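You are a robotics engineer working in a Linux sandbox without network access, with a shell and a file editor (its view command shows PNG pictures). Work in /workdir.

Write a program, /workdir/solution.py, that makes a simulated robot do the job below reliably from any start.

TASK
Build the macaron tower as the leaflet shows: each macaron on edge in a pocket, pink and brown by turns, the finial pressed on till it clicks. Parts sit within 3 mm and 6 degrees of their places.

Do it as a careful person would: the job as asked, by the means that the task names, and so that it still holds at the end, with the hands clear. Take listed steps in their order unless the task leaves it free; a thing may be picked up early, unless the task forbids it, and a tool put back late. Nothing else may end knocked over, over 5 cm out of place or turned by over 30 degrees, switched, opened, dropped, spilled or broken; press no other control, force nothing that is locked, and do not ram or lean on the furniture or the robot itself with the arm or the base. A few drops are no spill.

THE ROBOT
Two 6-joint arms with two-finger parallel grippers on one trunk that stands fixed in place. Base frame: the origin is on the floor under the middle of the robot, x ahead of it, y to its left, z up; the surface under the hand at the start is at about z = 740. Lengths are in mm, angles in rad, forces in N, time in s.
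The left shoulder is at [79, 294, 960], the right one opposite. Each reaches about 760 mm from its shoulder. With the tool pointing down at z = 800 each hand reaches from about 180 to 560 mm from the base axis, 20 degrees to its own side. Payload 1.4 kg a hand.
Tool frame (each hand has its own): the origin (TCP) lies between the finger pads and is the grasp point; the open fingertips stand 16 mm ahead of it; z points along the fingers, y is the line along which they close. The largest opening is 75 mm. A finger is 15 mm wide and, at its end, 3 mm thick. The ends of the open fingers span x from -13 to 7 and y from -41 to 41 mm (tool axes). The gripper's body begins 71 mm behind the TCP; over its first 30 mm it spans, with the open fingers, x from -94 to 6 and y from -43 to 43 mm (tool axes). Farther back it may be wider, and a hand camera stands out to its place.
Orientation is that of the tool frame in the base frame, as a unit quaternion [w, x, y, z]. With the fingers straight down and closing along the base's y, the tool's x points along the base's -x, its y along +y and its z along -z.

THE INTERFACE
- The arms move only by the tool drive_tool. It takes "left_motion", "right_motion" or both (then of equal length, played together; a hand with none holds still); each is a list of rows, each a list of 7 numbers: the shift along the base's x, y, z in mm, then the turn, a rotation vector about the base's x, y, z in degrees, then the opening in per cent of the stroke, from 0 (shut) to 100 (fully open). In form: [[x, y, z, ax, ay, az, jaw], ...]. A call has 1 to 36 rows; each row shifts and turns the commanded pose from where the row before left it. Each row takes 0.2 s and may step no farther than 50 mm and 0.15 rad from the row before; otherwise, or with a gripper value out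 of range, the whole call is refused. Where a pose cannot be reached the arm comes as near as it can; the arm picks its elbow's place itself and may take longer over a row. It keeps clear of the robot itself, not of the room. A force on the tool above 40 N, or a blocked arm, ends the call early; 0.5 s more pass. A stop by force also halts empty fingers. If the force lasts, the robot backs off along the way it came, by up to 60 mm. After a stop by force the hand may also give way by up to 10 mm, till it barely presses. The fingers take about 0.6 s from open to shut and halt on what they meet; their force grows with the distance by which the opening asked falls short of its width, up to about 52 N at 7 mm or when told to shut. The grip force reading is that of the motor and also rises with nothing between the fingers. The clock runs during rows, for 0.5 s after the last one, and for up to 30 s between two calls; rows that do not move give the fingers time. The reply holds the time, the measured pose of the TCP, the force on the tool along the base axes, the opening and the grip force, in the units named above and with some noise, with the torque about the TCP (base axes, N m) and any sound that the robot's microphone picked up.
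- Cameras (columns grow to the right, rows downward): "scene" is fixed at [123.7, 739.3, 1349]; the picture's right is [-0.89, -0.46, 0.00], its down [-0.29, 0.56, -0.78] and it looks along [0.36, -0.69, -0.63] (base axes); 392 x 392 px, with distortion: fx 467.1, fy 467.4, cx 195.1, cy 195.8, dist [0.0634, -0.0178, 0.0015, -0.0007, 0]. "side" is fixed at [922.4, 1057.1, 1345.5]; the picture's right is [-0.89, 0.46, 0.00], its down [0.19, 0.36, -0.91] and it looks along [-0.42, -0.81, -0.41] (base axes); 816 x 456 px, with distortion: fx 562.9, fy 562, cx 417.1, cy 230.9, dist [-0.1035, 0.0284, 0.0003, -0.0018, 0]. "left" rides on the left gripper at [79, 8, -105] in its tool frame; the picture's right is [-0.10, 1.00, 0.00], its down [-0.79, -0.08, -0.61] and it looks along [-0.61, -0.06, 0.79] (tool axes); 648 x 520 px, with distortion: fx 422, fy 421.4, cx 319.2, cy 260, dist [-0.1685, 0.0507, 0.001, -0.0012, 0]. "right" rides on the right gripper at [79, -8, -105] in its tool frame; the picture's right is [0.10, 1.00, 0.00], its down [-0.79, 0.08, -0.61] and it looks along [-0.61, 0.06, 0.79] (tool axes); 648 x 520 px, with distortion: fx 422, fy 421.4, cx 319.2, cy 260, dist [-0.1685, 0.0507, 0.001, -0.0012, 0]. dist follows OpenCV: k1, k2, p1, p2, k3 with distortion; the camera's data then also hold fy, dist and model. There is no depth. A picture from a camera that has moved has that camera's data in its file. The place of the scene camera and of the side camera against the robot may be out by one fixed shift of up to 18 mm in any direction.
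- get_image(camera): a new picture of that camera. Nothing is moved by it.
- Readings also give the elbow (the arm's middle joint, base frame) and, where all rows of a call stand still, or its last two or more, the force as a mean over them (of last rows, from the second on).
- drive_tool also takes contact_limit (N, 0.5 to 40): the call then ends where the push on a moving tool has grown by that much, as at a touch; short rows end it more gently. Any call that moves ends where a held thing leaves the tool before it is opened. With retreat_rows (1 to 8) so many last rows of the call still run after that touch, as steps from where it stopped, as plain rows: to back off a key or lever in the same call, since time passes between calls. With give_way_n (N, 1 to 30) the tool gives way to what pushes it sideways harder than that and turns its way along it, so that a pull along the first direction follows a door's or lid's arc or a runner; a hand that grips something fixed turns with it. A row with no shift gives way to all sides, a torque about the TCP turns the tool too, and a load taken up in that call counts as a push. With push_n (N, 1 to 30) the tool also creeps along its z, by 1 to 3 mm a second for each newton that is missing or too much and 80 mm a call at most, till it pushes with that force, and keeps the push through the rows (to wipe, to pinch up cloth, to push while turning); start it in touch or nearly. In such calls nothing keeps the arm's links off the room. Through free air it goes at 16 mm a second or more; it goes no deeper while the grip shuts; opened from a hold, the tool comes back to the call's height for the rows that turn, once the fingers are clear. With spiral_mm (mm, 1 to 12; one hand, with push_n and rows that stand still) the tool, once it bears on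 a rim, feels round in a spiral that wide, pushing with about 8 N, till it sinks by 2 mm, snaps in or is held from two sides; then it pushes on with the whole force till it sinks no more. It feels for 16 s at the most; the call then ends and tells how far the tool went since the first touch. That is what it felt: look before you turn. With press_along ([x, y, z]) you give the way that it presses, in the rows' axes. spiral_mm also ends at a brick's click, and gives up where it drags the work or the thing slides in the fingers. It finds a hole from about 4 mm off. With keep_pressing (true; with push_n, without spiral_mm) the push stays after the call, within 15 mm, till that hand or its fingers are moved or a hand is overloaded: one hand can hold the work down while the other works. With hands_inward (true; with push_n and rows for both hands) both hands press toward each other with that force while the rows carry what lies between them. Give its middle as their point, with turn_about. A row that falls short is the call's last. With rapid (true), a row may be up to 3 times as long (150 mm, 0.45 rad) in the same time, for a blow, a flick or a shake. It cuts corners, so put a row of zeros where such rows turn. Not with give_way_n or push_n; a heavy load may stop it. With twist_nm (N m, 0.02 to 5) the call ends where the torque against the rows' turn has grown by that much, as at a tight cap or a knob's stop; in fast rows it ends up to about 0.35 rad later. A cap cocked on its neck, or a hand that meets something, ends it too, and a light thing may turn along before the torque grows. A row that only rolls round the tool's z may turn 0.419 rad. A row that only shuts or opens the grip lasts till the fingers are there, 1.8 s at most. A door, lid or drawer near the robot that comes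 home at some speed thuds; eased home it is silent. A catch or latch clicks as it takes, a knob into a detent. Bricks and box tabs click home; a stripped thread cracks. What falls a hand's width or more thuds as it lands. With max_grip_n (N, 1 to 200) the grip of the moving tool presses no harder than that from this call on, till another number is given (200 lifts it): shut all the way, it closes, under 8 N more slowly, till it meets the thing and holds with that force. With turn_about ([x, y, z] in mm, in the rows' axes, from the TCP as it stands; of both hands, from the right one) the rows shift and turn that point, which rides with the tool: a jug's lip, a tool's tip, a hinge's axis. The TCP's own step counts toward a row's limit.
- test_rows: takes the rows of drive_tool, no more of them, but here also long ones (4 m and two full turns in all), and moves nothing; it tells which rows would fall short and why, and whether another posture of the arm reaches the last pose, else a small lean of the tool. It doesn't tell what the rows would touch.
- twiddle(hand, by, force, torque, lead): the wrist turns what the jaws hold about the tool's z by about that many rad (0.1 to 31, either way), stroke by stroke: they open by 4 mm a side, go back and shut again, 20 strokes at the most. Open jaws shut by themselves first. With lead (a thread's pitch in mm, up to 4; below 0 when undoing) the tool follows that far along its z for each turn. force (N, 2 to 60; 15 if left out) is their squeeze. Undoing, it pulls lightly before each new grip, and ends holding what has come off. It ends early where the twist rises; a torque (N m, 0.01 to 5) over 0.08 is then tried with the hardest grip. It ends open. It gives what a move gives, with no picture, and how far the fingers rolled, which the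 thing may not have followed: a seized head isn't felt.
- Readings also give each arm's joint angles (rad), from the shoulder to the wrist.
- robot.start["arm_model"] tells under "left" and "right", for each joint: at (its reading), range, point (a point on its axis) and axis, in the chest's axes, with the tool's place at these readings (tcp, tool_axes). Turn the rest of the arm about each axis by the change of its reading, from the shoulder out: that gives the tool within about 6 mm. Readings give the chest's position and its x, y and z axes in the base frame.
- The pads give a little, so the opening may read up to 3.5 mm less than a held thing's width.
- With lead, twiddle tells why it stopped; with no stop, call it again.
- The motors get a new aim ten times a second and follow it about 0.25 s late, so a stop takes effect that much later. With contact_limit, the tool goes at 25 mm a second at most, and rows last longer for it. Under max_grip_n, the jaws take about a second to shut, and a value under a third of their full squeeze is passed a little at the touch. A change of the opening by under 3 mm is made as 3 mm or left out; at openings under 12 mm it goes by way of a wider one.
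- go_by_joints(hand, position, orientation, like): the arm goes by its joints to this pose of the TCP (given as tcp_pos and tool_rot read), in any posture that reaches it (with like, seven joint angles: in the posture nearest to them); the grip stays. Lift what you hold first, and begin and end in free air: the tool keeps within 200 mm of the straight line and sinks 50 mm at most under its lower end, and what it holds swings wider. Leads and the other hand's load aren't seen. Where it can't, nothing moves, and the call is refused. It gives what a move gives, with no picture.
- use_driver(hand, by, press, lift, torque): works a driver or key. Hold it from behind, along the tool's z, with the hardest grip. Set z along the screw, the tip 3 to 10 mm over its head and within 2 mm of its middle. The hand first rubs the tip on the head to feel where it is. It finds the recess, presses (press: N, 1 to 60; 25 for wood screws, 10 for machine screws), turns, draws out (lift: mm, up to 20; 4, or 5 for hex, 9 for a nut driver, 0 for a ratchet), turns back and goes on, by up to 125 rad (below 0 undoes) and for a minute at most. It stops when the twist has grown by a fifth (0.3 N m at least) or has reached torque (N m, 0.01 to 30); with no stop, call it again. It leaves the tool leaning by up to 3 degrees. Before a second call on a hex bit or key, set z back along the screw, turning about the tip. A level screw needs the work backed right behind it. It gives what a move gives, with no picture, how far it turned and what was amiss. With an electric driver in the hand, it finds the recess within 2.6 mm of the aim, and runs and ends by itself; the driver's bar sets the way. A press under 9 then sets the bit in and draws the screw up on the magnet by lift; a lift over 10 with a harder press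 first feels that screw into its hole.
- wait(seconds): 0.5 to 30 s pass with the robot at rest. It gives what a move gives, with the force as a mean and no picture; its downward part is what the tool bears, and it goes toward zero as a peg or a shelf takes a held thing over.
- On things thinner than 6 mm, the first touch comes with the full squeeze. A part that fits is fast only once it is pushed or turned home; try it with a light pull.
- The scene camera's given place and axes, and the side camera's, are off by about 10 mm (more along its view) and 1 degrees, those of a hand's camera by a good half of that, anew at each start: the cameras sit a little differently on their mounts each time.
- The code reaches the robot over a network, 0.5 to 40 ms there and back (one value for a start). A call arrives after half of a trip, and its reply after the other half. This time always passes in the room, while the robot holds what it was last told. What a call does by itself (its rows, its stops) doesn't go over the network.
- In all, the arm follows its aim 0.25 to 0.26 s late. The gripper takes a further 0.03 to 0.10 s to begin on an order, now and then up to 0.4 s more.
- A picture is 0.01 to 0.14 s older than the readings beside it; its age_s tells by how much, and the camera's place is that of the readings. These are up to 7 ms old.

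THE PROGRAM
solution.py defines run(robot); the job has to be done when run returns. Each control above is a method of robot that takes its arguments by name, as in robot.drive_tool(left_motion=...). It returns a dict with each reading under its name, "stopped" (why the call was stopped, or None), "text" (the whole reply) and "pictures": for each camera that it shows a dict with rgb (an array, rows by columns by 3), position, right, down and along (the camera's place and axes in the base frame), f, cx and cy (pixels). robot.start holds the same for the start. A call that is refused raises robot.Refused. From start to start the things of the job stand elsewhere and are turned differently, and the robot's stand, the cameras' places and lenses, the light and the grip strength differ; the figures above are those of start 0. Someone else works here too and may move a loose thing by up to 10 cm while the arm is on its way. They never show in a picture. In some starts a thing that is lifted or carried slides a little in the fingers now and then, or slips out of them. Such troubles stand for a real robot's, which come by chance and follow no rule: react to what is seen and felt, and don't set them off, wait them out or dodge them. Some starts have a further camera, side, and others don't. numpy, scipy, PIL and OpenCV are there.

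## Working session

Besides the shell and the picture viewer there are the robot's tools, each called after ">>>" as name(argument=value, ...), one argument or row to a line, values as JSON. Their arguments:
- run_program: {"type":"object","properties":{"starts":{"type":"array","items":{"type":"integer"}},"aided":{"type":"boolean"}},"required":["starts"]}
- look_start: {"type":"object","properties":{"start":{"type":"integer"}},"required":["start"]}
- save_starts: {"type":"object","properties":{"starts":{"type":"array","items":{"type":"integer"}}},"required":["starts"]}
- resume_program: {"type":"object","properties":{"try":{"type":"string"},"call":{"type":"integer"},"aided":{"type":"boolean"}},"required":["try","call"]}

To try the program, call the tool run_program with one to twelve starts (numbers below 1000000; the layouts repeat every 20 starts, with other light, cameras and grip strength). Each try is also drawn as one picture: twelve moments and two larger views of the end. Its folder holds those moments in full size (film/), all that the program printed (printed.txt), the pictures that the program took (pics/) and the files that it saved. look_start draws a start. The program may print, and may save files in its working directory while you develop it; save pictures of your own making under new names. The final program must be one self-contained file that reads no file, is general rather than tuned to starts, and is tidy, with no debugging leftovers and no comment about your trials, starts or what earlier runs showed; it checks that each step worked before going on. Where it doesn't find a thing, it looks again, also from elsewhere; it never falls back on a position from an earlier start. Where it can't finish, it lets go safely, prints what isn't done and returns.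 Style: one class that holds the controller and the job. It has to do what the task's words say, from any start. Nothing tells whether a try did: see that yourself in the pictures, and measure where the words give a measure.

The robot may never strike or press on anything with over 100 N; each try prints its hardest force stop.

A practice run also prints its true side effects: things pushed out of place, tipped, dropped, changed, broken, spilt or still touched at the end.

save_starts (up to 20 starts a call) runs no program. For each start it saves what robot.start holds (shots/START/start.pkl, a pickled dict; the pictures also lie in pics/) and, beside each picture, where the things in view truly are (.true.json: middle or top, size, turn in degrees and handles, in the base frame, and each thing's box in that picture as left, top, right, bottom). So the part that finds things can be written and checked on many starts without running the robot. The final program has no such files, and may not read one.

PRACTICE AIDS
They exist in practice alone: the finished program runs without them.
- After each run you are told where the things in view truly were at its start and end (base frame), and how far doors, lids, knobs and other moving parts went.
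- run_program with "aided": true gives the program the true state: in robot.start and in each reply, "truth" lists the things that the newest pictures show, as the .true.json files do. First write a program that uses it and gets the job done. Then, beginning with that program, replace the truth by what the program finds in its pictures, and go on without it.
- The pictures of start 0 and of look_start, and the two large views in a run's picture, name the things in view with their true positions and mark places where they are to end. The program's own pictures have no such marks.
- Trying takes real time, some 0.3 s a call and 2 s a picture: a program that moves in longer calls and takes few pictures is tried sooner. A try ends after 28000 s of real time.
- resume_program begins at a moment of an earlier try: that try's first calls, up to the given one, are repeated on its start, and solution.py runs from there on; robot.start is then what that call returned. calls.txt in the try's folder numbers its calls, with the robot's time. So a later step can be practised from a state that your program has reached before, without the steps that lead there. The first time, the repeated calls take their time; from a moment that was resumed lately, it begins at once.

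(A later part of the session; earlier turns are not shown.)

```bash
cd /workdir && cat src/50_find* src/60_calib*
```

```text
    # ---------------------------------------------------------------- finding things

    def watch(self, arm, thing, far=230.0, roll=0.0, lean=-0.1, height=60.0):
        """Takes a picture from about that far off the thing, near this roll and lean; None where the arm can't."""
        self.park(self.other(arm))
        point, others = thing.pose[:3, 3], [other for other in self.things if other is not thing]
        sight, points = arm.eye[:3, :3] @ unit(np.array([0, -0.2, 1])), self.hand_points(arm, arm.width)
        options = itertools.product(np.arange(-0.6, 0.9, 0.1), np.arange(0, 200, 35), np.arange(-1.8, 1.9, 0.3))
        for tip, more, turn in sorted(options, key=lambda o: (o[0] / 0.2) ** 2 + (o[1] / 70) ** 2 + 4 * abs(o[2] - roll)):
            hand = pointing(point, self.azimuth(arm, point) + turn, lean + tip) @ shift(-arm.eye[:3, 3] - (far + more) * sight)
            q = self.readings_for(arm, hand)
            ray = point + unit(apply(hand, arm.eye[:3, 3]) - point) * np.arange(40, far, 8)[:, None]
            if (self.slack(arm, q) > 0.08 and hand[2, 3] > self.table + height and self.clearance(arm, [q], points)[0] > 25
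                    and self.distance(ray, others, "parts").min() > 8):
                self.travel(arm, hand)
                return self.look(arm)
        return None

    def hiders(self, thing, view):
        """All else that may hide a thing in this picture."""
        held = view.arm.held and record(pose=view.pose @ inv(view.arm.eye) @ view.arm.grasp, parts=view.arm.held.parts)
        return [other for other in self.things + [held] if other and other is not thing and other not in self.room]

    def riders(self, tier):
        """The macarons that stand on a tier."""
        return [part for part in self.tower if part.colour in tier.colours]

    def refit(self, thing, view, doubt=(8, 8, 6, 0.02, 0.02, 0.1)):
        """Brings a thing's pose up to date from a picture, if it is about where it was."""
        others = self.hiders(thing, view)
        if thing.colour:
            fit = self.fit_outline(thing, view, thing.pose, doubt, 9, others)
        else:
            fit = self.fit_tier(thing, view, thing.pose, doubt, 9, others, self.riders(thing))
        self.log("refit", thing.name, int(fit.support), fit.share, gap(thing.pose, fit.pose) * np.repeat([1, 1 / DEG], 3))
        if fit.good:
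            self.set_pose(thing, fit.pose)
        return fit.good

    def set_pose(self, thing, pose):
        """Notes a thing's new pose; the tower moves as one."""
        change = pose @ inv(thing.pose)
        for member in self.tower if thing in self.tower else [thing]:
            member.pose = change @ member.pose

    def confirm(self, thing, view):
        """Brings a thing's pose up to date from a picture; that it has left its place is an error."""
        if view and self.refit(thing, view):
            return
        before = thing.pose
        if not view or thing.colour or not self.respot(thing, view):
            self.lose(thing)
        if thing in self.missing or norm(gap(before, thing.pose) * np.repeat([1, 80], 3)) > 18:
            raise RuntimeError(f"the {thing.name} isn't where it was")

    def lose(self, thing):
        """Notes that a thing has to be looked for."""
        self.missing.append(thing)
        if thing.colour:
            self.parts = [part for part in self.parts if part is not thing]
            self.tower = [member for member in self.tower if member is not thing]

    def refit_held(self, arm, view):
        """Finds how the thing sits in the hand, where it may have slid; false if the picture doesn't tell."""
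        fitter = self.fit_outline if arm.held.colour else self.fit_tier
        for slid in (0 * Z, 10 * Z, 10 * X, -10 * X):
            fit = fitter(arm.held, self.from_hand(view), shift(slid) @ arm.grasp, (6, 0.7, 6, 0.03, 0.1, 0.06), 9)
            self.log("held", arm.held.name, int(fit.support), fit.share, gap(arm.grasp, fit.pose) * np.repeat([1, 1 / DEG], 3), arm.width)
            if fit.good:
                arm.grasp = fit.pose
                return True
        return False

    def spot_tiers(self, view, tiers, rough=False):
        """Fits these tiers around the gold pegs in a picture; rough allows for an arm that isn't calibrated."""
        ridges = blur(np.clip(view.light - blur(view.light, 4), -0.1, 0.1), 1.2) * view.free
        doubt = (25, 25, 25, 0.08, 0.08, 0.2) if rough else (8, 8, 5, 0.02, 0.02, 0.2)
        middle = (self.COLUMN_TOP + self.PEG_TOP) / 2
        heights = [(tier.pose[2, 3] if tier in self.tower else self.table + tier.base) + middle for tier in tiers]
        for pixel, _, area in self.blobs(view, "gold", np.mean(heights)):
            if not 50 < area < 400:
                continue
            fits = []
            for tier, height in zip(tiers, heights):
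                tries = self.random.normal(size=(1500 if rough else 500, 4)) * [0.4 * doubt[2], *[0.6 * doubt[3]] * 2, 9]
                peg = self.point_at(view, pixel, height)
                ray = unit(peg - view.pose[:3, 3])
                poses = np.array([frame((a, b, 0), peg + ray * far) @ frame(yaw * Z, -middle * Z) for far, a, b, yaw in tries])
                walls = tier.ridges[0, ::2] @ poses[:, :3, :3].transpose(0, 2, 1) + poses[:, None, :3, 3]
                scores = sample(ridges, self.project(view, walls)).sum(1)
                fits += [(tier, self.fit_tier(tier, view, poses[best], doubt, 6)) for best in np.argsort(-scores)[:3]]
            tier, best = max(fits, key=lambda pair: pair[1].support * pair[1].share ** 2)
            self.log("spot", tier.name, int(best.support), best.share, best.pose[:3, 3]) if not rough else 0
            if best.share > (0.4 if self.riders(tier) else 0.75) and best.support > 30:
                yield tier, best

    def respot(self, tier, view):
        """Looks for a tier all over a picture; the macarons on the tower tell which of its pockets is which."""
        def likeness(pose):
            self.set_pose(tier, pose)
            shares = [self.filled(part, view) for part in self.tower if part.colour and tier in self.tower]
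            return sum(share - 0.5 for share in shares if share is not None) - norm(gap(before, pose)[3:])

        before = tier.pose
        for _, fit in self.spot_tiers(view, [tier]):
            self.set_pose(tier, max(fit.pose @ spins(tier.pitch), key=likeness))
            if self.refit(tier, view):
                return True
            self.set_pose(tier, before)
        return False

    def fit_patch(self, colour, view, pixel):
        """The best fit of a part to a patch of its colour, standing or lying, on the table or on a tier."""
        finial, starts = colour == "gold", []
        radius, length = (self.KNOB, self.FINIAL) if finial else (self.RADIUS, self.THICK)
        plates = [tier.pose[2, 3] + 6 for tier in self.tiers
                  if norm((self.point_at(view, pixel, tier.pose[2, 3] + 20) - tier.pose[:3, 3])[:2]) < tier.rim]
        for level in [self.table + (0 if finial else 2)] + plates:
            starts += [lying(self.point_at(view, pixel, level + radius), k * np.pi / 6) for k in range(12 if finial else 6)]
            starts.append(shift(self.point_at(view, pixel, level + length / 2)))
        part = self.make_part(colour)
        fits = [self.fit_outline(part, view, start, (8, 8, 3, 0.1, 0.1, 0.3), 6, self.tower) for start in starts]
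        best = max(fits, key=lambda fit: fit.support * fit.share)
        part.pose, part.merit = best.pose, best.good * best.support * best.share ** 2
        return part

    def filled(self, part, view):
        """How much of the part has its colour in a picture; None if the picture doesn't show its place."""
        points = apply(part.pose, np.mgrid[-7:8:7, -7:8:7, -9:10:6].reshape(3, -1).T)
        seen = self.in_sight(view, points, [o for o in self.hiders(part, view) if o not in self.parts or o in self.tower], 3)
        if seen.mean() < 0.5 or norm(points[0] - view.pose[:3, 3]) > 560:
            return None
        return sample(self.mask(view, part.colour) * np.float32(1), self.project(view, points[seen])).mean()

    def spot_parts(self, views):
        """The loose macarons and the finial that these pictures agree on, the surest first."""
        patches = [(norm(place - view.pose[:3, 3]), view, pixel, place, colour) for view in views for colour in self.COUNTS
                   for pixel, place, area in self.blobs(view, colour, self.table + 18) if 400 < area < 2100 + 100 * len(self.tower)]
        tried, found = [], []
        for far, view, pixel, place, colour in sorted(patches, key=lambda patch: patch[0]):
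            merits = [part.merit for part in tried if part.colour == colour and norm((part.pose[:3, 3] - place)[:2]) < 25]
            if far < 560 and len(merits) < 4 and max(merits, default=0) < 80:
                tried.append(self.fit_patch(colour, view, pixel))
                self.log("patch", colour, int(far), tried[-1].pose[:3, 3], tried[-1].pose[:3, 2], tried[-1].merit, self.filled(tried[-1], view)) if len(views) == 1 and tried[-1].merit else 0
                tried[-1].merit *= (self.filled(tried[-1], view) or 0) > 0.45
        for part in sorted(tried, key=lambda part: -part.merit):
            shares = [share for share in (self.filled(part, view) for view in views) if share is not None]
            taken = any(norm(gap(other.pose, part.pose)[:3]) < 28 for other in found + self.tower if other.colour)
            if part.merit > 50 and not taken and np.median(shares) > 0.35:
                found.append(part)
        return found

    def restock(self, view):
        """Replaces what is known of the loose parts by what a picture shows of them."""
        found = [part for part in self.spot_parts([view]) if cv2.pointPolygonTest(self.area, part.pose[:2, 3], True) > -150]
        for part in [part for part in self.parts if part not in self.tower]:
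            share = self.filled(part, view)
            if share is not None and share < 0.05 or any(norm(gap(part.pose, new.pose)[:3]) < 24 for new in found):
                self.parts.remove(part)
        self.parts += found
        self.fence()

    def lookouts(self, thing):
        """Pictures of the place where a thing was, from several sides, and then of the whole table."""
        near = self.nearest_arm(thing.pose[:3, 3])
        for arm, roll in ((near, 0), (near, 1.3), (self.other(near), 0), (near, -1.3)):
            yield self.watch(arm, thing, 290, roll, height=100)
        for aside, arm in itertools.product((0, 1), (near, self.other(near))):
            yield from self.sweep(arm, aside)

    def search(self, thing):
        """Looks for a tier, or for as many parts of a colour as the job needs; tells whether it found them."""
        for view in filter(None, self.lookouts(thing)):
            if not thing.colour and self.respot(thing, view):
                return True
            self.restock(view)
            if thing.colour and len(self.of_colour(thing.colour)) >= self.COUNTS[thing.colour]:
                return True
        return False

    def of_colour(self, colour):
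        return [part for part in self.parts if part.colour == colour]

    # ---------------------------------------------------------------- calibration

    def note_sighting(self, tier, fit):
        """Keeps a tier's pose as the camera saw it, to calibrate the arm by."""
        spread = inv(fit.information + np.eye(6) * 1e-3) + np.diag(np.repeat([1.0, 0.005], 3) ** 2)
        self.sightings.append(record(tier=tier, arm=fit.view.arm, q=fit.view.q, pose=inv(fit.view.pose) @ fit.pose,
                                              weights=np.linalg.cholesky(inv(spread)).T))

    def calibrate(self):
        """Finds the arms' errors and the tiers' places that explain all sightings of the tiers on the table."""
        tiers = list({id(sighting.tier): sighting.tier for sighting in self.sightings}.values())
        usual = np.r_[np.zeros(6), 0.002, 0.002, 0.01, 0.01, np.zeros(6)]
        doubt = np.r_[0.025, 0.04, 0.05, 0.07, 0.04, 0.05, 0.003, 0.003, 0.012, 0.015, [2] * 3, [0.008] * 3]

        def unpack(values):
            table, places = 740 + values[32], values[33:].reshape(-1, 3)
            poses = {id(tier): frame(yaw * Z, (x, y, table + tier.base)) for tier, (x, y, yaw) in zip(tiers, places)}
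            return dict(left=values[:16], right=values[16:32]), table, poses

        def misses(values, softness):
            errors, _, poses = unpack(values)
            rows = [(values[:32] - np.tile(usual, 2)) / np.tile(doubt, 2), values[32:33] / 1.5]
            for arm in self.arms:
                for hand in (self.above(arm, -0.3, 230, 230), self.above(arm, -0.3, 400, 30)):
                    rows.append(gap(hand, self.hand_at(arm, self.solve(arm, hand), errors[arm.name]))[:3] / 4)
            for seen in self.sightings:
                pose = self.hand_at(seen.arm, seen.q, errors[seen.arm.name]) @ seen.arm.eye @ seen.pose
                miss = seen.weights @ gap(spun_like(pose, poses[id(seen.tier)], seen.tier.pitch), poses[id(seen.tier)])
                rows.append(miss / (1 + miss @ miss / 60) ** softness)
            return np.concatenate(rows)

        values = np.r_[self.left.errors, self.right.errors, self.table - 740,
                       np.ravel([(*tier.pose[:2, 3], heading(tier.pose[:, 0])) for tier in tiers])]
        for softness in (0.25, 0.5):
            values = least_squares(misses, values, x_scale="jac", max_nfev=15, ftol=1e-3, args=(softness,)).x
        errors, self.table, poses = unpack(values)
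        for arm in self.arms:
            arm.errors = errors[arm.name]
        for tier in tiers:
            tier.pose = poses[id(tier)]
        return norm(misses(values, 0)[45:].reshape(-1, 6), axis=1)

    def sweep(self, arm, aside=0.0):
        """Pictures from above that cover the table on this arm's side; the hand keeps within the robot's width."""
        self.park(self.other(arm))
        points = self.hand_points(arm, arm.width)
        for yaw, reach, lean, roll in ((-0.1, 175, -0.05, 0), (-0.15, 270, 0, 1.3), (-0.1, 380, 0.1, 0.55),
                                       (-0.6, 370, 0.15, 0), (-0.75, 220, -0.12, 0), (-0.2, 230, 0, -1.7)):
            hand = self.above(arm, yaw - 0.2 * aside, reach + 30 * aside, 240 - 40 * aside, lean, roll + 0.3 * aside)
            if self.clearance(arm, [self.readings_for(arm, hand)], points)[0] > 25:
                self.travel(arm, hand, jaw=0)
                yield self.look(arm)

    def survey(self):
        """Finds all things, and calibrates both arms on the tiers."""
        views, self.sightings, self.parts, self.trays = [], [], [], []
        for aside in (0, 1):
            for view in itertools.chain(self.sweep(self.left, aside), self.sweep(self.right, aside)):
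                views.append(view)
                for tier, fit in self.spot_tiers(view, self.tiers, rough=True):
                    tier.pose = fit.pose
                    self.note_sighting(tier, fit)
            if all(tier.pose is not None for tier in self.tiers):
                break
        else:
            raise RuntimeError("not all tiers were found")
        self.log("cal", self.calibrate())
        self.fence()
        for arm in reversed(self.arms):
            self.park(self.other(arm))
            self.drive(arm, [np.zeros(6)], jaw=self.STROKE)
            large, own = self.tiers[0], min(self.tiers[1:], key=lambda tier: norm(tier.pose[:3, 3] - arm.base))
            close = []
            for tier, roll, lean in ((own, 0, -0.3), (own, 1.2, 0.2), (large, 1.2, 0), (large, -1.2, 0.2), (own, -1.2, 0)):
                view = self.watch(arm, tier, 220, roll, lean, height=90)
                if not view:
                    continue
                close.append(view)
                if len(close) == 1:
                    self.find_fingers(arm, close + [self.make_view(arm, self.robot.start["pictures"][arm.name])])
                for _, fit in self.spot_tiers(self.renew(close[-1]), [tier], rough=True):
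                    self.log(arm.name, tier.name, int(fit.support), fit.share, gap(tier.pose, fit.pose))
                    if norm(gap(tier.pose, fit.pose)[:2]) > 20:
                        former, tier.pose = copy(tier), fit.pose
                        for seen in self.sightings:
                            seen.tier = former if seen.tier is tier else seen.tier
                    self.note_sighting(tier, fit)
            self.find_fingers(arm, close)
            views += close
        self.log("cal", self.calibrate())
        found = self.spot_parts([self.renew(view) for view in views])
        for colour, count in self.COUNTS.items():
            self.parts += [part for part in found if part.colour == colour][:count]
        for part in self.parts:
            if part.colour != "gold":
                self.trays.append(fixture("tray", np.r_[part.pose[:2, 3], self.table], post(26, 0, 13), post(48, 0, 4)))
                self.trays[-1].parts = ()
        self.fence()
        covered = [apply(tier.pose @ turn, (tier.rim - 25) * X)[:2] for tier in self.tiers[1:] for turn in spins(0.5)]
        self.area = cv2.convexHull(np.float32(covered + [thing.pose[:2, 3] for thing in self.tiers + self.parts]))
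        self.log("FOUND", len(self.parts), [t.pose[:3, 3] for t in self.tiers + self.of_colour("gold")], self.table)
        for colour, count in self.COUNTS.items():
            if len(self.of_colour(colour)) < count:
                near = (self.of_colour(colour) or self.tiers)[-1]
                self.lose(self.make_part(colour, near.pose))
        return True

    def fence(self):
        """Takes the room to end just beyond the things on the right, and to lean away behind the farthest one."""
        rounds = [(*thing.pose[:2, 3], thing.solids[0].size) for thing in self.tiers + self.parts]
        right, back = min(min(y - 100 for _, y, _ in rounds), -410), max(x + size + 15 for x, _, size in rounds)
        self.room = [barrier("wall", right * Y + self.table * Z, Y, [(0, 0), (0, 900)], [(60, 290), (60, 380)]),
                     barrier("leaflet", back * X + self.table * Z, -X, [(0, 0), (-220, 400)])]
```

```bash
cd /workdir && cat src/70_plan* src/75_handle*
```

```text
    # ---------------------------------------------------------------- planning grasps

    def grasps(self, thing, firm):
        """The ways to hold a thing: how much each is disliked, its pose in the hand, its width and the room around it."""
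        leans = np.arange(-24, 24) * self.NOTCH
        if thing in self.tiers:
            return [record(dislike=0, pose=frame(a * Y, (-3, 0, 2)) @ frame(spin * Z, -38 * Z), width=2 * self.COLUMN, play=9)
                    for a in leans[np.cos(leans) < -0.6] for spin in np.arange(0, thing.notch - 0.01, self.NOTCH)]
        if thing.colour == "gold":
            return self.finial_grasps(leans, firm)
        faces = record(dislike=0, pose=frame(np.pi / 2 * X, (-1, 0, 10)), width=self.THICK, play=5)
        return [faces] + [record(dislike=2, pose=frame(a * Y, (-1, 0, 10)), width=2 * self.RADIUS, play=4) for a in leans[:24]]

    def finial_grasps(self, leans, firm):
        """Firm grasps are on the sleeve. Others pinch the ball, or span from it to the sleeve's lower rim."""
        stem, across = self.FINIAL - self.KNOB, 2 * self.KNOB
        ball_at, skew, span = shift(0, 0, self.FINIAL / 2 - stem), np.arctan2(stem, self.KNOB), np.hypot(stem, self.KNOB) + self.KNOB
        kinds = [(0, shift(0, 0, 8), across), (0.8, shift(0, 0, 11), across)]
        if not firm:
            kinds += [(0.5, ball_at, across)] + [(2, frame(0.35 * side * X) @ ball_at, across) for side in (-1, 1)]
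            kinds += [(3, frame(-side * skew * X, side * (span - across) / 2 * Y) @ ball_at, span) for side in (-1, 1)]
        return [record(dislike=dislike + shallow, pose=frame(a * Y, place) @ pose, width=width, play=7)
                for a in leans for shallow, place in ((0, (-2, 0, 7)), (0.7, (0.5, 0, 9))) for dislike, pose, width in kinds]

    def holds(self, arm, thing, pose, grasp, limit, steep=STEEP):
        """Cost, readings and pose of the hand for each way to have this grasp on the thing at this pose, best first."""
        hands = (pose if thing in self.tiers else levelled(pose)) @ thing.twins @ inv(grasp.pose)
        options = []
        for hand in hands[(np.abs(hands[:, 2, 1]) < 0.1) & (hands[:, 2, 2] < -np.cos(steep))]:
            lean, glance = np.arccos(-hand[2, 2] - 1e-9), np.arccos(-hand[2, :3] @ arm.eye[:3, 2])
            cost = (2.5 * lean / steep) ** 2 + max(glance / 0.35 - 2, 0) ** 2
            if cost > limit or norm(apply(hand, -230 * Z) - arm.base) > 620:
                continue
            q = self.readings_for(arm, hand)
            high = self.readings_for(arm, shift(self.HOVER * Z) @ hand) if self.slack(arm, q) > 0.05 else q
            if self.slack(arm, high) > 0.05:
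                strain = [(1.3 - q[2]) / 0.35, abs(q[5]) / 5, (abs(q[5]) - 1.7) / 0.3, (abs(high[3]) - 1.3) / 0.2,
                          (-arm.side * q[0] - 0.8) / 0.3]
                cost += (np.maximum(strain, 0) ** 2).sum() + sum(a is arm and norm(q - bad) < 0.25 for a, bad in self.shunned)
                options.append(record(cost=cost, postures=(q, high), hand=hand))
        return sorted(options, key=lambda option: option.cost)

    def free_hold(self, arm, thing, pose, opening, options):
        """The best of these holds at which the open hand touches nothing; one that sees the thing is better."""
        points, best = self.hand_points(arm, opening), None
        others = [other for other in self.things if other is not thing]
        sunk = max(0, self.table - min(apply(pose, body.skin)[:, 2].min() for body in thing.parts))
        for option in options:
            if best and best.cost < option.cost:
                break
            room = self.clearance(arm, option.postures, points, [thing], sunk)
            if room[0] > 1.5 and room[1] > 6:
                eye = apply(shift(self.HOVER * Z) @ option.hand, arm.eye[:3, 3])
                option.blind = self.distance(np.linspace(pose[:3, 3], eye, 30)[4:], others, "parts").min() < 3
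                option.cost += 4 * option.blind + max(0, 1 - room[0] / 4)
                best = option if not best or option.cost < best.cost else best
        return best

    def plan(self, things, goal, start=None, limit=30.0, steep=STEEP):
        """The best way for an arm to take one of these things to the goal in one grasp; None if none is under the limit.

        A leaning wrist gives way under a push, so steep is small where the thing has to be pressed on.
        """
        ways, best = [], None
        for arm, grasp in itertools.product(self.arms, self.grasps(things[0], steep < self.STEEP)):
            puts = None
            for thing in things:
                pose = thing.pose if start is None else start
                takes = self.holds(arm, thing, pose, grasp, limit) if puts != [] else []
                puts = self.holds(arm, thing, goal, grasp, limit, steep) if takes and puts is None else puts
                if takes and puts:
                    ways.append((grasp.dislike + takes[0].cost + puts[0].cost, arm, thing, pose, grasp, takes, puts))
        for least, arm, thing, pose, grasp, takes, puts in sorted(ways, key=lambda way: way[0]):
            if least > limit:
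                break
            put = self.free_hold(arm, thing, goal, grasp.width + 2 * self.EASE, [copy(option) for option in puts])
            take = put and self.free_hold(arm, thing, pose, grasp.width + 2 * grasp.play, takes)
            if take and grasp.dislike + take.cost + put.cost < limit:
                limit = grasp.dislike + take.cost + put.cost
                best = record(cost=limit, arm=arm, thing=thing, grasp=grasp, take=take, put=put, goal=goal)
        return best

    def free_spots(self, thing, room):
        """Places on the table, among the things that were found on it, that have this much room around them."""
        grid = np.mgrid[200:700:10, -500:500:10].reshape(2, -1).T.astype(float)
        spots = np.array([(*spot, self.table + 2) for spot in grid if cv2.pointPolygonTest(self.area, spot, False) > 0])
        others = [other for other in self.things if other is not thing and not (thing in self.tower and other in self.tower)]
        return spots[np.minimum(self.distance(spots, others), self.distance(spots + 20 * Z, others)) > room] - 2 * Z

    def rests(self, thing):
        """Poses in which the thing can be put down on the table, at a few handy spots away from its edges."""
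        spots, chosen = self.free_spots(thing, thing.solids[0].size + 25), []
        reach = np.array([norm(spots[:, :2] - arm.base[:2], axis=1) for arm in self.arms])
        inside = np.minimum([cv2.pointPolygonTest(self.area, spot[:2], True) for spot in spots], 70)
        for awkward in (np.abs(reach[0] - 400), np.abs(reach[1] - 400), reach.max(0)) * 2 if len(spots) else ():
            taken = np.array([norm(spots - spot, axis=1) < 70 for spot in chosen]).any(0)
            chosen.append(spots[(awkward - inside + 1e3 * taken).argmin()])
        for spot in chosen:
            yaw = self.azimuth(self.nearest_arm(spot), spot)
            if thing in self.tiers:
                yield shift(spot + thing.base * Z)
            elif thing.colour == "gold":
                yield from (shift(spot + self.FINIAL / 2 * Z), *(lying(spot + self.KNOB * Z, yaw + a) for a in (0, np.pi)))
            else:
                yield from (shift(spot + self.THICK / 2 * Z), *(lying(spot + self.RADIUS * Z, yaw + a) for a in (0, np.pi / 2)))

    def stations(self, thing, goal, limit, steep=STEEP):
        """The cost and the pose of each rest from which the thing can be taken to the goal, best first."""
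        ways = [(self.plan([thing], goal, rest, limit, steep), rest) for rest in self.rests(thing)]
        return sorted(((way.cost, rest) for way, rest in ways if way), key=lambda station: station[0])

    def detour(self, things, stations, limit):
        """The way to one of the stations that costs least with the way on from there; None if none is under the limit."""
        best = None
        for onward, rest in stations:
            way = self.plan(things, rest, limit=limit - onward)
            if way:
                best, limit = way, way.cost + onward
        return best

    def nearest_arm(self, point):
        return self.left if point[1] > 0 else self.right

    # ---------------------------------------------------------------- handling

    def take(self, way):
        """Looks at the thing from just above, goes down to it and shuts the fingers."""
        arm, thing, opening = way.arm, way.thing, way.grasp.width + 2 * way.grasp.play
        self.log("WAY", arm.name, thing.name, thing.pose[:3, 3], way.cost, way.grasp.width, way.take.postures[0], way.put.postures[0], way.take.blind, way.put.blind)
        self.way = way
        self.park(self.other(arm))
        own = inv(thing.pose) @ way.take.hand
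        if way.take.blind:
            self.confirm(thing, self.watch(arm, thing, 170))
        self.travel(arm, shift(self.HOVER * Z) @ thing.pose @ own, jaw=opening + 20)
        if not way.take.blind:
            self.confirm(thing, self.look(arm))
        self.approach(arm, thing.pose @ own, (28, 14, 5, 0), jaw=opening + 2)
        self.drive(arm, [np.zeros(6)] * 2, jaw=0, max_grip_n=thing.grip)
        self.log("took", thing.name, gap(thing.pose @ own, self.hand_at(arm)) * np.repeat([1, 1 / DEG], 3), arm.width, self.reply[arm.name + "_grasp_force"])
        arm.held, arm.origin = thing, self.hand_at(arm)
        arm.grasp = inv(arm.origin) @ thing.pose
        arm.grasp[1, 3] = way.grasp.pose[1, 3]
        if not -5 < arm.width - way.grasp.width < 3:
            self.let_go(arm)
            self.lose(thing)
            raise RuntimeError(f"the {arm.name} hand didn't get hold of the {thing.name}")

    def let_go(self, arm, play=EASE):
        """Opens the fingers a little and goes straight up, till they are well above the thing."""
        thing = arm.held
        self.set_pose(thing, self.hand_at(arm) @ arm.grasp)
        arm.held, top = None, max(apply(thing.pose, body.skin)[:, 2].max() for body in thing.parts)
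        self.drive(arm, [np.zeros(6)], jaw=arm.width + 2 * play + 2)
        self.follow(arm, self.upward(arm, top + 32 - self.hand_at(arm)[2, 3]), pace=14, rest=0)

    def aim(self, way):
        """The pose of the hand, near the planned one, at which what it holds is at the goal."""
        held = way.put.hand @ way.arm.grasp
        goal = spun_like(way.goal, held, way.thing.notch) if way.thing in self.tiers else aligned(held, way.goal)
        return goal @ inv(way.arm.grasp)

    def steer(self, way, tier=None, first=True):
        """Mends the aim by a picture of the held thing and of the tier under it; a later look may be hidden by the hand."""
        view = self.look(way.arm)
        if tier:
            before = tier.pose
            (self.confirm if first else self.refit)(tier, view)
            way.goal, way.put.hand = (tier.pose @ inv(before) @ pose for pose in (way.goal, way.put.hand))
        if not self.refit_held(way.arm, view) and tier:
            raise RuntimeError(f"the {way.thing.name} isn't in the {way.arm.name} hand as it should be")
        return self.aim(way)

    def carry(self, way, aside=0.0):
        """Takes the thing and brings it over its goal, or that far to the side of it."""
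        self.take(way)
        self.travel(way.arm, shift(self.HOVER * Z) @ self.aim(way) @ shift(aside * Y), rise=30)

    def relocate(self, way):
        """Puts a thing down somewhere else on the table and looks how it has come to rest."""
        self.carry(way)
        self.approach(way.arm, self.steer(way), (20, 8, 3, 0, -1.5))
        self.let_go(way.arm, 6)
        if not self.refit(way.thing, self.look(way.arm), (6, 6, 4, 0.1, 0.1, 0.1)):
            self.lose(way.thing)

    def route(self, things, goal, steep=STEEP):
        """The way that takes one of these things to the goal; None after one was only put where it is easier to get."""
        way = self.plan(things, goal, steep=steep)
        if way and way.cost < 9:
            return way
        stations = self.stations(things[0], goal, 12, steep)
        step = self.detour(things, stations, way.cost - 2 if way else 18)
        if way and not step:
            return way
        for _, rest in stations[:4]:
            step = step or self.detour(things, self.stations(things[0], rest, 14), 45)
        step = step or self.detour(things, stations, 45)
        if not step:
            self.lose(things[0])
            raise RuntimeError(f"no hand can bring a {things[0].name} to its place")
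        self.relocate(step)
        return None

    def empty_hand(self, arm):
        """Puts back what the hand holds, or notes that it has been dropped, and lifts the hand clear."""
        if arm.held:
            self.drive(arm, [np.zeros(6)] * 5)
        if arm.held and arm.width < 12:
            thing, arm.held = arm.held, None
            thing.pose = shift(*self.hand_at(arm)[:2, 3], self.table + 20)
            self.lose(thing)
        if arm.held:
            self.travel(arm, shift(self.HOVER * Z) @ arm.origin, rise=25)
            self.approach(arm, arm.origin, (20, 10, 5, 1))
            self.let_go(arm, 5)
        elif self.clearance(arm, [arm.q], self.hand_points(arm, arm.width), self.room + self.trunk)[0] < 8:
            self.follow(arm, self.upward(arm, self.HOVER), pace=14)

    def recover(self):
        """After a trouble: empties the hands and looks for what is missing."""
        for arm in self.arms:
            self.empty_hand(arm)
        while self.missing:
            self.search(self.missing[-1])
            self.missing.pop()
```

```bash
cd /workdir && cat src/80_job* src/90_run* dev.py e7.py
```

```text
    # ---------------------------------------------------------------- the job

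    def seat(self, tier, pocket):
        """The pose of a macaron in this pocket."""
        return tier.pose @ frame(pocket * tier.pitch * Z) @ lying((tier.ring, 0, self.RADIUS), 0)

    def settle(self, macaron, tier, view=None):
        """Counts a macaron to the tower if it stands in a pocket for its colour, for all that a picture can tell."""
        pocket = self.pocket_of(macaron, tier)
        seat, place = self.seat(tier, pocket), macaron.pose[:3, 3]
        offset = inv(seat) @ macaron.pose
        sits = macaron.colour == tier.colours[pocket % len(tier.colours)] and norm(offset[:3, 3]) < 7 and norm(offset[:2, 2]) < 8 * DEG
        self.log("RESULT", offset[:3, 3] * [-1, 1, 1], offset[:2, 2] / DEG) if view else 0
        self.tower = [member for member in self.tower if member is not macaron] + [macaron] * bool(sits)
        if sits:
            place = self.point_at(view, self.project(view, place), seat[2, 3]) if view else place
            macaron.pose = seat @ shift(np.clip(apply(inv(seat), place), -self.PLAY, self.PLAY))
        return sits

    @staticmethod
    def pocket_of(macaron, tier):
        return round(heading(apply(inv(tier.pose), macaron.pose[:3, 3])) / tier.pitch) % tier.pockets

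    def centre(self, tier):
        """Slides the large tier over the table to where both arms can work on it."""
        self.tower = self.tower or [tier]
        here, macarons = tier.pose[:3, 3], [part.pose[0, 3] for part in self.parts if part.colour != "gold"]
        others = [other for other in self.things if other not in self.tower]
        spots = self.free_spots(tier, tier.rim + 8)
        spots = spots[spots[:, 0] > max(315, min(macarons) + 55)]
        strain = np.maximum(norm(spots - self.left.base, axis=1) - 25, norm(spots - self.right.base, axis=1))
        for spot in spots[np.argsort(strain)][:40]:
            if norm((spot - here)[:2]) < 25:
                break
            room = self.distance(np.linspace((*here[:2], self.table + 2), spot + 2 * Z, 30), others)
            way = room.min() > min(tier.rim + 4, room[0] - 1) and self.plan([tier], shift(spot + tier.base * Z) @ frame(tier.pose[:3, :3]))
            if way:
                self.take(way)
                self.follow(way.arm, self.straight(way.arm, self.hand_at(way.arm), way.put.hand), pace=14)
                self.let_go(way.arm, 10)
                view = self.look(way.arm)
                if not self.respot(tier, view):
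                    self.lose(tier)
                return False
        return True

    def fill(self, tier):
        """Stands a macaron in the hardest of the tier's empty pockets; true once all are seen to be filled."""
        for part in self.parts:
            if part.colour in tier.colours and part not in self.tower:
                self.settle(part, tier)
        empty = set(range(tier.pockets)) - {self.pocket_of(rider, tier) for rider in self.riders(tier)}
        if not empty:
            return self.inspect(tier)
        loose = {k: self.loose(tier.colours[k % len(tier.colours)]) for k in empty}
        ways = {k: self.plan(loose[k], self.seat(tier, k)) for k in empty}
        pocket = max(ways, key=lambda k: ways[k].cost if ways[k] else -1)
        way = self.route(loose[pocket], self.seat(tier, pocket))
        if way:
            self.stand(way, tier)
        return False

    def loose(self, colour):
        """The parts of this colour that aren't on the tower yet; that there is none is an error."""
        parts = [part for part in self.of_colour(colour) if part not in self.tower]
        if not parts:
            self.lose(self.make_part(colour, (self.of_colour(colour) or self.tiers)[-1].pose))
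            raise RuntimeError(f"a {self.missing[-1].name} is missing")
        return parts

    def stand(self, way, tier):
        """Lowers a macaron into its pocket, and checks that it stands there."""
        arm, macaron = way.arm, way.thing
        self.carry(way)
        self.approach(arm, self.steer(way, tier), (26, 17, 14))
        self.approach(arm, self.steer(way, tier, first=False), (10, 6, 3, 0.5))
        self.let_go(arm)
        view, before = self.look(arm), tier.pose
        self.refit(tier, view)
        macaron.pose = tier.pose @ inv(before) @ macaron.pose
        if not self.refit(macaron, view, (4, 4, 4, 0.1, 0.1, 0.1)):
            self.lose(macaron)
        if macaron in self.missing or not self.settle(macaron, tier, view):
            raise RuntimeError(f"the {macaron.name} doesn't stand in its pocket")

    def inspect(self, tier):
        """Looks the tier over from above; true if none of its macarons has left its pocket."""
        unseen, arm = self.riders(tier), self.way.arm
        for roll in (0, 1.3, -1.3):
            view = unseen and self.watch(arm, tier, 250, roll, -0.3)
            if view:
                self.confirm(tier, view)
            for macaron in list(unseen) if view else ():
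                fit = self.fit_outline(macaron, view, macaron.pose, np.repeat([4, 0.1], 3), 6, self.hiders(macaron, view))
                share = self.filled(macaron, view)
                self.log("inspect", macaron.name, int(fit.support), fit.share, share)
                if fit.good and fit.support > 50:
                    macaron.pose = fit.pose
                    self.settle(macaron, tier, view)
                    unseen.remove(macaron)
                elif share is not None and share < 0.2:
                    self.lose(macaron)
                    unseen.remove(macaron)
        return len(self.riders(tier)) == tier.pockets

    def press(self, arm, goal, force):
        """Lowers what the hand holds onto a peg, feeling round if need be, pushes it home and eases off again."""
        def push(newtons, **options):
            self.drive(arm, [np.zeros(6)] * 4, push_n=newtons, press_along=[0, 0, -1], **options)
            self.log("pressed", newtons, gap(goal, self.hand_at(arm)) * np.repeat([1, 1 / DEG], 3), self.reply[arm.name + "_wrist_force"], arm.width)
            return self.hand_at(arm)[2, 3] - goal[2, 3]

        self.approach(arm, goal, (21, 16, 13))
        self.clicked, touched = False, push(7)
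        height = push(10, spiral_mm=7) if touched > 6 and not self.clicked else touched
        went_on = self.clicked or height < 7.5 or touched - height > 7
        if went_on and force:
            push(force)
        push(1)
        if not went_on and not self.clicked:
            raise RuntimeError(f"the {arm.held.name} doesn't go onto the peg")

    def stack(self, tier):
        """Sets a tier on the peg of the one below, which is looked at past the held tier's rim; true once it sits."""
        below = self.tiers[self.tiers.index(tier) - 1]
        goal = below.pose @ shift(0, 0, self.COLUMN_TOP + tier.base)
        offset = inv(goal) @ tier.pose
        turn = min((heading(pose[:, 0]) for pose in offset @ spins(tier.pitch)), key=lambda yaw: abs(wrap(yaw, np.pi / 2)))
        self.log("STACKED", offset[:3, 3], offset[:2, 2] / DEG, wrap(turn, tier.notch) / DEG)
        if norm(offset[:3, 3] * [1, 1, 1.5]) < 10 and norm(offset[:2, 2]) < 4 * DEG and abs(wrap(turn, tier.notch)) < 5 * DEG:
            tier.pose = goal @ frame(turn * Z)
            self.tower.append(tier)
            return True
        way = self.route([tier], goal, 0.65)
        if not way:
            return False
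        arm, hover = way.arm, shift(self.HOVER * Z)

        def room(aside):
            q = self.readings_for(arm, hover @ way.put.hand @ shift(aside * Y))
            return min(self.slack(arm, q) * 200, self.clearance(arm, [q], self.hand_points(arm, way.grasp.width), [tier])[0])

        self.carry(way, max((below.rim + 10, -below.rim - 10), key=room))
        goal = self.steer(way, below)
        self.follow(arm, self.straight(arm, self.hand_at(arm), hover @ goal), pace=20)
        check(self, "over" + tier.name[0])
        self.approach(arm, goal, (28,))
        self.press(arm, goal, 0)
        self.let_go(arm, 9)
        tier.pose = way.goal @ frame(heading((inv(way.goal) @ tier.pose)[:, 0]) * Z)
        self.confirm(tier, self.look(arm))
        return False

    def crown(self, tier):
        """Presses the finial onto the top tier's peg; true once it has clicked home."""
        way = self.route(self.loose("gold"), tier.pose @ shift(0, 0, self.COLUMN_TOP + self.FINIAL / 2), 0.45)
        if not way:
            return False
        self.carry(way)
        self.drive(way.arm, [np.zeros(6)] * 3, max_grip_n=200)
        self.approach(way.arm, self.steer(way, tier), (30, 24))
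        check(self, "overf")
        self.press(way.arm, self.steer(way, tier, first=False), 30)
        if not self.clicked:
            raise RuntimeError("the finial didn't click")
        self.let_go(way.arm, 7)
        self.tower.append(way.thing)
        return True

    def insist(self, step, *arguments):
        """Repeats a step till it is done, recovering from what goes wrong on the way and shunning the postures of it."""
        troubles = 0
        for _ in range(60):
            try:
                self.recover()
                if step(*arguments):
                    return
            except (RuntimeError, self.robot.Refused) as trouble:
                self.log("TROUBLE", trouble)
                troubles += 1
                if troubles > 9:
                    raise
                if self.way:
                    self.shunned += [(self.way.arm, hold.postures[0]) for hold in (self.way.take, self.way.put)]
        raise RuntimeError("the step never came to an end")

    def steps(self):
        """The job in the leaflet's order: what each step is called, its method and what that works on."""
        large, medium, small = self.tiers
        return [("finding the parts", self.survey), ("placing the large tier", self.centre, large),
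                ("the pink and brown macarons", self.fill, large), ("the medium tier", self.stack, medium),
                ("the green macarons", self.fill, medium), ("the small tier", self.stack, small),
                ("the yellow macarons", self.fill, small), ("the finial", self.crown, small),
                ("the last look", self.fill, small)]

    def build(self):
        """Does the job as far as it can be done, and leaves both hands empty and raised."""
        steps = self.steps()
        try:
            while steps:
                self.insist(*steps[0][1:])
                steps.pop(0)
            print("The tower is built.")
        except (RuntimeError, ValueError, self.robot.Refused) as trouble:
            print(f"Stopped because {trouble}. Not done: {', '.join(step[0] for step in steps)}.")
        for arm, action in itertools.product(self.arms, (self.empty_hand, self.park)):
            try:
                action(arm)
            except (RuntimeError, ValueError, self.robot.Refused) as trouble:
                print(f"The {arm.name} hand may not be clear: {trouble}.")


def run(robot):
    TowerBuilder(robot).build()


# ---- development only
import pickle, time, sys, traceback
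np.set_printoptions(precision=2,suppress=True,linewidth=200)
class Rec:
    def __init__(s,robot):
        s.r=robot; s.Refused=robot.Refused; s.start=robot.start; s.calls=[]; s.f=open('log.txt','w'); s.pics=0; s.base=0; s.clock=0
    def log(s,*a): print('[%d p%d %.0fs]'%(len(s.calls),s.pics,s.clock),*[('%.2f'%x if isinstance(x,(float,np.floating)) else x) for x in a],file=s.f,flush=True)
    def __getattr__(s,n):
        f=getattr(s.r,n)
        def call(**k):
            r=f(**k)
            c={a:b for a,b in r.items() if a not in('pictures',)}
            c['pictures']={cn:{a:b for a,b in p.items() if a!='rgb'} for cn,p in r.get('pictures',{}).items()}
            for cn,p in r.get('pictures',{}).items():
                s.pics+=1; c['pictures'][cn]['png']=cv2.imencode('.png',p['rgb'],[cv2.IMWRITE_PNG_COMPRESSION,1])[1]
            s.calls.append((n,k,c)); s.clock=r.get('clock',s.clock)
            odd=[l for l in r['text'].split('\n') if l and not l.startswith(('left_','right_','clock','chest','taken','left joints allow','right joints allow'))]
            odd=[l for l in odd if 'joints allow' not in l]
            if odd and n!='get_image': s.log('TEXT',odd)
            return r
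        return call
    def save(s,b=None):
        st=None if b is None else dict(arms={a.name:(a.errors,a.eye) for a in b.arms},table=b.table,things=[(t.name,t.colour,t.pose) for t in b.tiers+b.parts],full={k:v for k,v in vars(b).items() if k not in('robot','log','reply') and not callable(v)})
        pickle.dump((s.start,s.calls,st),open('rec.pkl','wb'))
def check(b,tag):
    d={k:v for k,v in vars(b).items() if k not in('robot','log','reply') and not callable(v)}
    pickle.dump(d,open('ck_%s_%d.pkl'%(tag,len(b.robot.calls)+b.robot.base),'wb'))
def restore(robot,f):
    R=Rec(robot); b=TowerBuilder.__new__(TowerBuilder); vars(b).update(pickle.load(open('/workdir/runs/'+f,'rb'))); b.robot=R; b.log=R.log; b.reply=robot.start
    R.base=int(f.split('_')[-1][:-4])
    b.clicked=False
    for k,t in enumerate(b.tiers):
        n=b.make_tier(t.name); n.pose=t.pose; n.identity=t.identity; vars(t).update(vars(n))
    for p in b.parts:
        if p.colour=='gold': n=b.make_part('gold',p.pose); n.identity=p.identity; vars(p).update(vars(n))
    if not hasattr(b,'shunned'):
        b.way=None; b.shunned=[]
        b.parts=[b.make_part('gold',p.pose+shift(0,0,b.table+11.5-p.pose[2,3])-np.eye(4)) if p.colour=='gold' else p for p in b.parts]
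    return R,b
def make(robot):
    R=Rec(robot); b=TowerBuilder(R); b.log=R.log; return R,b
NAMES=['survey','centre','large','stackm','medium','stacks','small','crown','last']
def run(robot):
    spec=RESUME
    R,b=restore(robot,spec[0]) if spec else make(robot)
    try:
        for name,step in list(zip(NAMES,b.steps()))[spec[1] if spec else 0:spec[2] if spec else 9]:
            b.insist(*step[1:])
            b.log('DONE',name,b.tiers[0].pose[:3,3])
            check(b,name)
        for a in b.arms: b.park(a)
        print('BUILT')
    except Exception: b.log(traceback.format_exc()); print('EXC')
    finally: R.save(b)
```

```bash
cd /workdir && cat ed.py t24.py t40.py t46.py t47.py replay.py off.py sm.sh && ls runs | tail -30
```

```text
def sub(f,a,b,cnt=1):
    s=open(f).read(); assert a in s,(f,a); open(f,'w').write(s.replace(a,b) if cnt==0 else s.replace(a,b,cnt))
def cut(f,a,b,new):
    s=open(f).read(); i=s.index(a); j=s.index(b,i) if b else len(s); open(f,'w').write(s[:i]+new+s[j:])
from off import *
import time
def ck(f):
    b=TowerBuilder.__new__(TowerBuilder); vars(b).update(pickle.load(open(f,'rb'))); b.log=print; return b
if __name__=='__main__':
  b=ck('/tmp/rp/ck_centre_62.pkl'); L=b.tiers[0]
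  for k in range(8):
    P=b.of_colour(L.colours[k%2]); s=b.seat(L,k); o=[]
    for a in b.arms:
        g=b.grasps(P[0])[0]; H=b.holds(a,P[0],s,g); h=b.free_hold(a,P[0],s,28,H)
        o.append((int(norm((s[:3,3]-a.base)[:2])),len(H),h and round(float(h.cost),1)))
    print(k,s[:2,3],o)
  for p in b.parts[:8]:
    a=b.left;H=b.holds(a,p,p.pose,g); h=b.free_hold(a,p,p.pose,32,H); print(p.name,p.pose[:3,3],len(H),h and round(h.cost,1),H and b.clearance(a,H[0].postures,b.hand_points(a,32),[p]))
from off import *
for r in ['024_start7','024_start10']:
    b=load(r); arm=b.right; self=b
    pts=b.hand_points(arm,arm.width); begin=arm.q; end=b.PARKED
    at = np.linspace(0, 1, 25)[:, None]
    across, arch = np.clip(1.4 * at - 0.2, 0, 1), np.minimum(1, 4 * np.minimum(at, 1 - at))
    for lift,draw,swing in [(0,0,0),(0,0.4,0.25),(0.28,0.4,0.25),(0,0.4,0.5),(0.1,0.7,0.25)]:
        path = begin + (end - begin) * (across if lift else at) + arch * [arm.side * swing, -lift - draw, draw, 0.6 * lift, 0, 0]
        print(lift,draw,swing)
        for t in b.room: print('  ',t.name,b.clearance(arm,path,pts,[o for o in b.things if o is not t]).round().astype(int))
from t41 import *
ims=[]
for run,tag,n,i in [('024_start0','overf',649,649),('024_start0','crown',781,783),('024_start9','crown',528,529)]:
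    b=state(run,n,tag); v=getview(b,i); S=b.tiers[2]; b.refit(S,v)
    s=2; im=draw(b,v,v.rgb,apply(S.pose,S.edges[0]),(0,0,255),s)
    sh=cv2.resize(cv2.cvtColor((b.shade(v,'yellow')*255).clip(0,255).astype(np.uint8),cv2.COLOR_GRAY2BGR),None,fx=s,fy=s)
    for r in b.riders(S):
        e=b.outline(v,r,r.pose); e=e[:,b.in_sight(v,e[0],b.hiders(r,v))]; draw(b,v,v.rgb,e[0][::3],(0,255,0),s,im); draw(b,v,v.rgb,e[0][::3],(0,255,0),s,sh)
        px=b.project(v,r.pose[:3,3][None]); t=sample(v.tint,px)[0]; print(np.degrees(np.arctan2(t[1],t[0])),v.rgb[int(px[0,1]),int(px[0,0])])
    ims.append(np.vstack([im[:480,400:920],sh[:480,400:920]]))
cv2.imwrite('v/a.jpg',np.hstack(ims))
from t41 import *
def rows(b,i,arm):
    n,k,r=b.calls[i]; j=i-1
    while arm.name+'_tcp_pos' not in b.calls[j][2]: j-=1
    P=b.read_pose(arm,b.calls[j][2]); out=[P]
    for row in k[arm.name+'_motion']: P=moved(P,np.r_[row[:3],np.array(row[3:6])*DEG]); out.append(P)
    print('end err',gap(P,b.read_pose(arm,r))*[1,1,1,57,57,57])
    return [b.solve(arm,P) for P in out]
if __name__=='__main__':
  b=state('024_start9',459,'small'); a=b.right; Yl=[p for p in b.tower if p.colour=='yellow']; S=b.tiers[2]
  for y in Yl: print(y.pose[:3,3])
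  for i,held,w in ((432,0,45),(439,1,21)):
    pts=b.hand_points(a,w); M=Yl[0]
    if held: pts=np.vstack([pts,apply(frame(np.pi/2*X,(-1,0,10)),M.solids[0].skin)])
    for q in rows(b,i,a):
        H=b.hand_at(a,q); c=apply(H,pts); print(H[:3,3],q,[int(b.distance(c,[t]).min()) for t in Yl+[S]])
import pickle,sys,os,cv2,importlib.util
class End(BaseException): pass
class Fake:
    class Refused(Exception): pass
    def __init__(s,run):
        s.start,s.calls,_=pickle.load(open(f'/workdir/runs/{run}/rec.pkl','rb')); s.i=0
    def __getattr__(s,n):
        def call(**k):
            if s.i>=len(s.calls) or s.calls[s.i][0]!=n or (n=='get_image' and s.calls[s.i][1]!=k): print('replay ends at',s.i,'of',len(s.calls)); raise End()
            r=dict(s.calls[s.i][2]); s.i+=1
            r['pictures']={c:dict(p,rgb=cv2.imdecode(p['png'],1)) for c,p in r['pictures'].items()}
            return r
        return call
os.makedirs('/tmp/rp',exist_ok=True); os.chdir('/tmp/rp'); sys.path.insert(0,'/workdir'); import solution
try: solution.run(Fake(sys.argv[1]))
except End: pass
import pickle,cv2,numpy as np,types,sys
import core
from core import *
np.set_printoptions(precision=2,suppress=True,linewidth=200)
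def load(run,state=True):
    start,calls,st=pickle.load(open(f'runs/{run}/rec.pkl','rb'))
    if state and st and 'full' in st:
        b=TowerBuilder.__new__(TowerBuilder); vars(b).update(st['full']); b.robot=types.SimpleNamespace(start=start)
    else:
        b=TowerBuilder(types.SimpleNamespace(start=start))
        if state and st:
            for a in b.arms: a.errors,a.eye=st['arms'][a.name]
            b.table=st['table']
    b.log=print
    b.st=st; b.calls=calls
    return b
def getview(b,i):
    n,k,r=b.calls[i]; cam=k['camera']; p=dict(r['pictures'][cam]); p['rgb']=cv2.imdecode(p['png'],1)
    a=b.left if cam=='left' else b.right
    for j in range(i,-1,-1):
        if cam+'_width' in b.calls[j][2]: a.width=b.calls[j][2][cam+'_width'];break
    a.q=b.solve(a,b.camera_pose(p)@inv(a.mount)); v=b.make_view(a,p); v.rgb=p['rgb']; v.i=i; return v
def pics(b): return [i for i,c in enumerate(b.calls) if c[0]=='get_image' and c[1]['camera'] in('left','right')]
#!/bin/bash
# summary of runs
for r in "$@"; do echo "== $r"; python3 - "$r" <<'P'
import sys,re
L=open(f'/workdir/runs/{sys.argv[1]}/log.txt').read().split('\n')
res=[];ways=[];last=''
for l in L:
    if 'RESULT' in l:
        v=[float(x) for x in re.findall(r'-?\d+\.\d*',l.split('RESULT')[1])]; res.append('%.0f/%.0f'%(max(abs(v[1]),abs(v[2])),max(abs(v[3]),abs(v[4]))))
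    elif ' WAY ' in l:
        w=l.split(' WAY ')[1]; t=w.split(']')[1].split(); ways.append(w[0].upper()+w.split()[1][0]+('r' if t[1].startswith(('41','39')) else '')+'%.0f'%float(t[0]))
    elif 'STACKED' in l:
        v=[float(x) for x in re.findall(r'-?\d+\.\d*',l.split('STACKED')[1])]
        if abs(v[2])<30: res.append('S%.0f,%.0f,%.0f/%.0f/%.0f'%(*v[:3],max(abs(v[3]),abs(v[4])),v[5]))
    elif 'pressed' in l:
        v=[float(x) for x in re.findall(r'-?\d+\.?\d*',l.split('pressed')[1])]
        if v[0]>1: ways.append('(%.0f:%.0f,%.0f,%.0f)'%tuple(v[:4]))
    elif 'heard: snap' in l: ways.append('SNAP')
    elif re.search('TROUBLE|TEXT|Error|FOUND|DONE (centre|last)',l): print(l[:170]) if l[l.find(']'):][:60]!=last else 0; last=l[l.find(']'):][:60]
print(*ways);print(*res)
P
done
018_start12
018_start13
018_start14
018_start8
019_start12
019_start13
019_start14
019_start8
020_start14
021_start13
022_start12
022_start17
022_start6
022_start8
023_start0
023_start1
023_start10
023_start15
023_start3
023_start4
023_start7
023_start9
024_start0
024_start1
024_start10
024_start15
024_start3
024_start4
024_start7
024_start9
```

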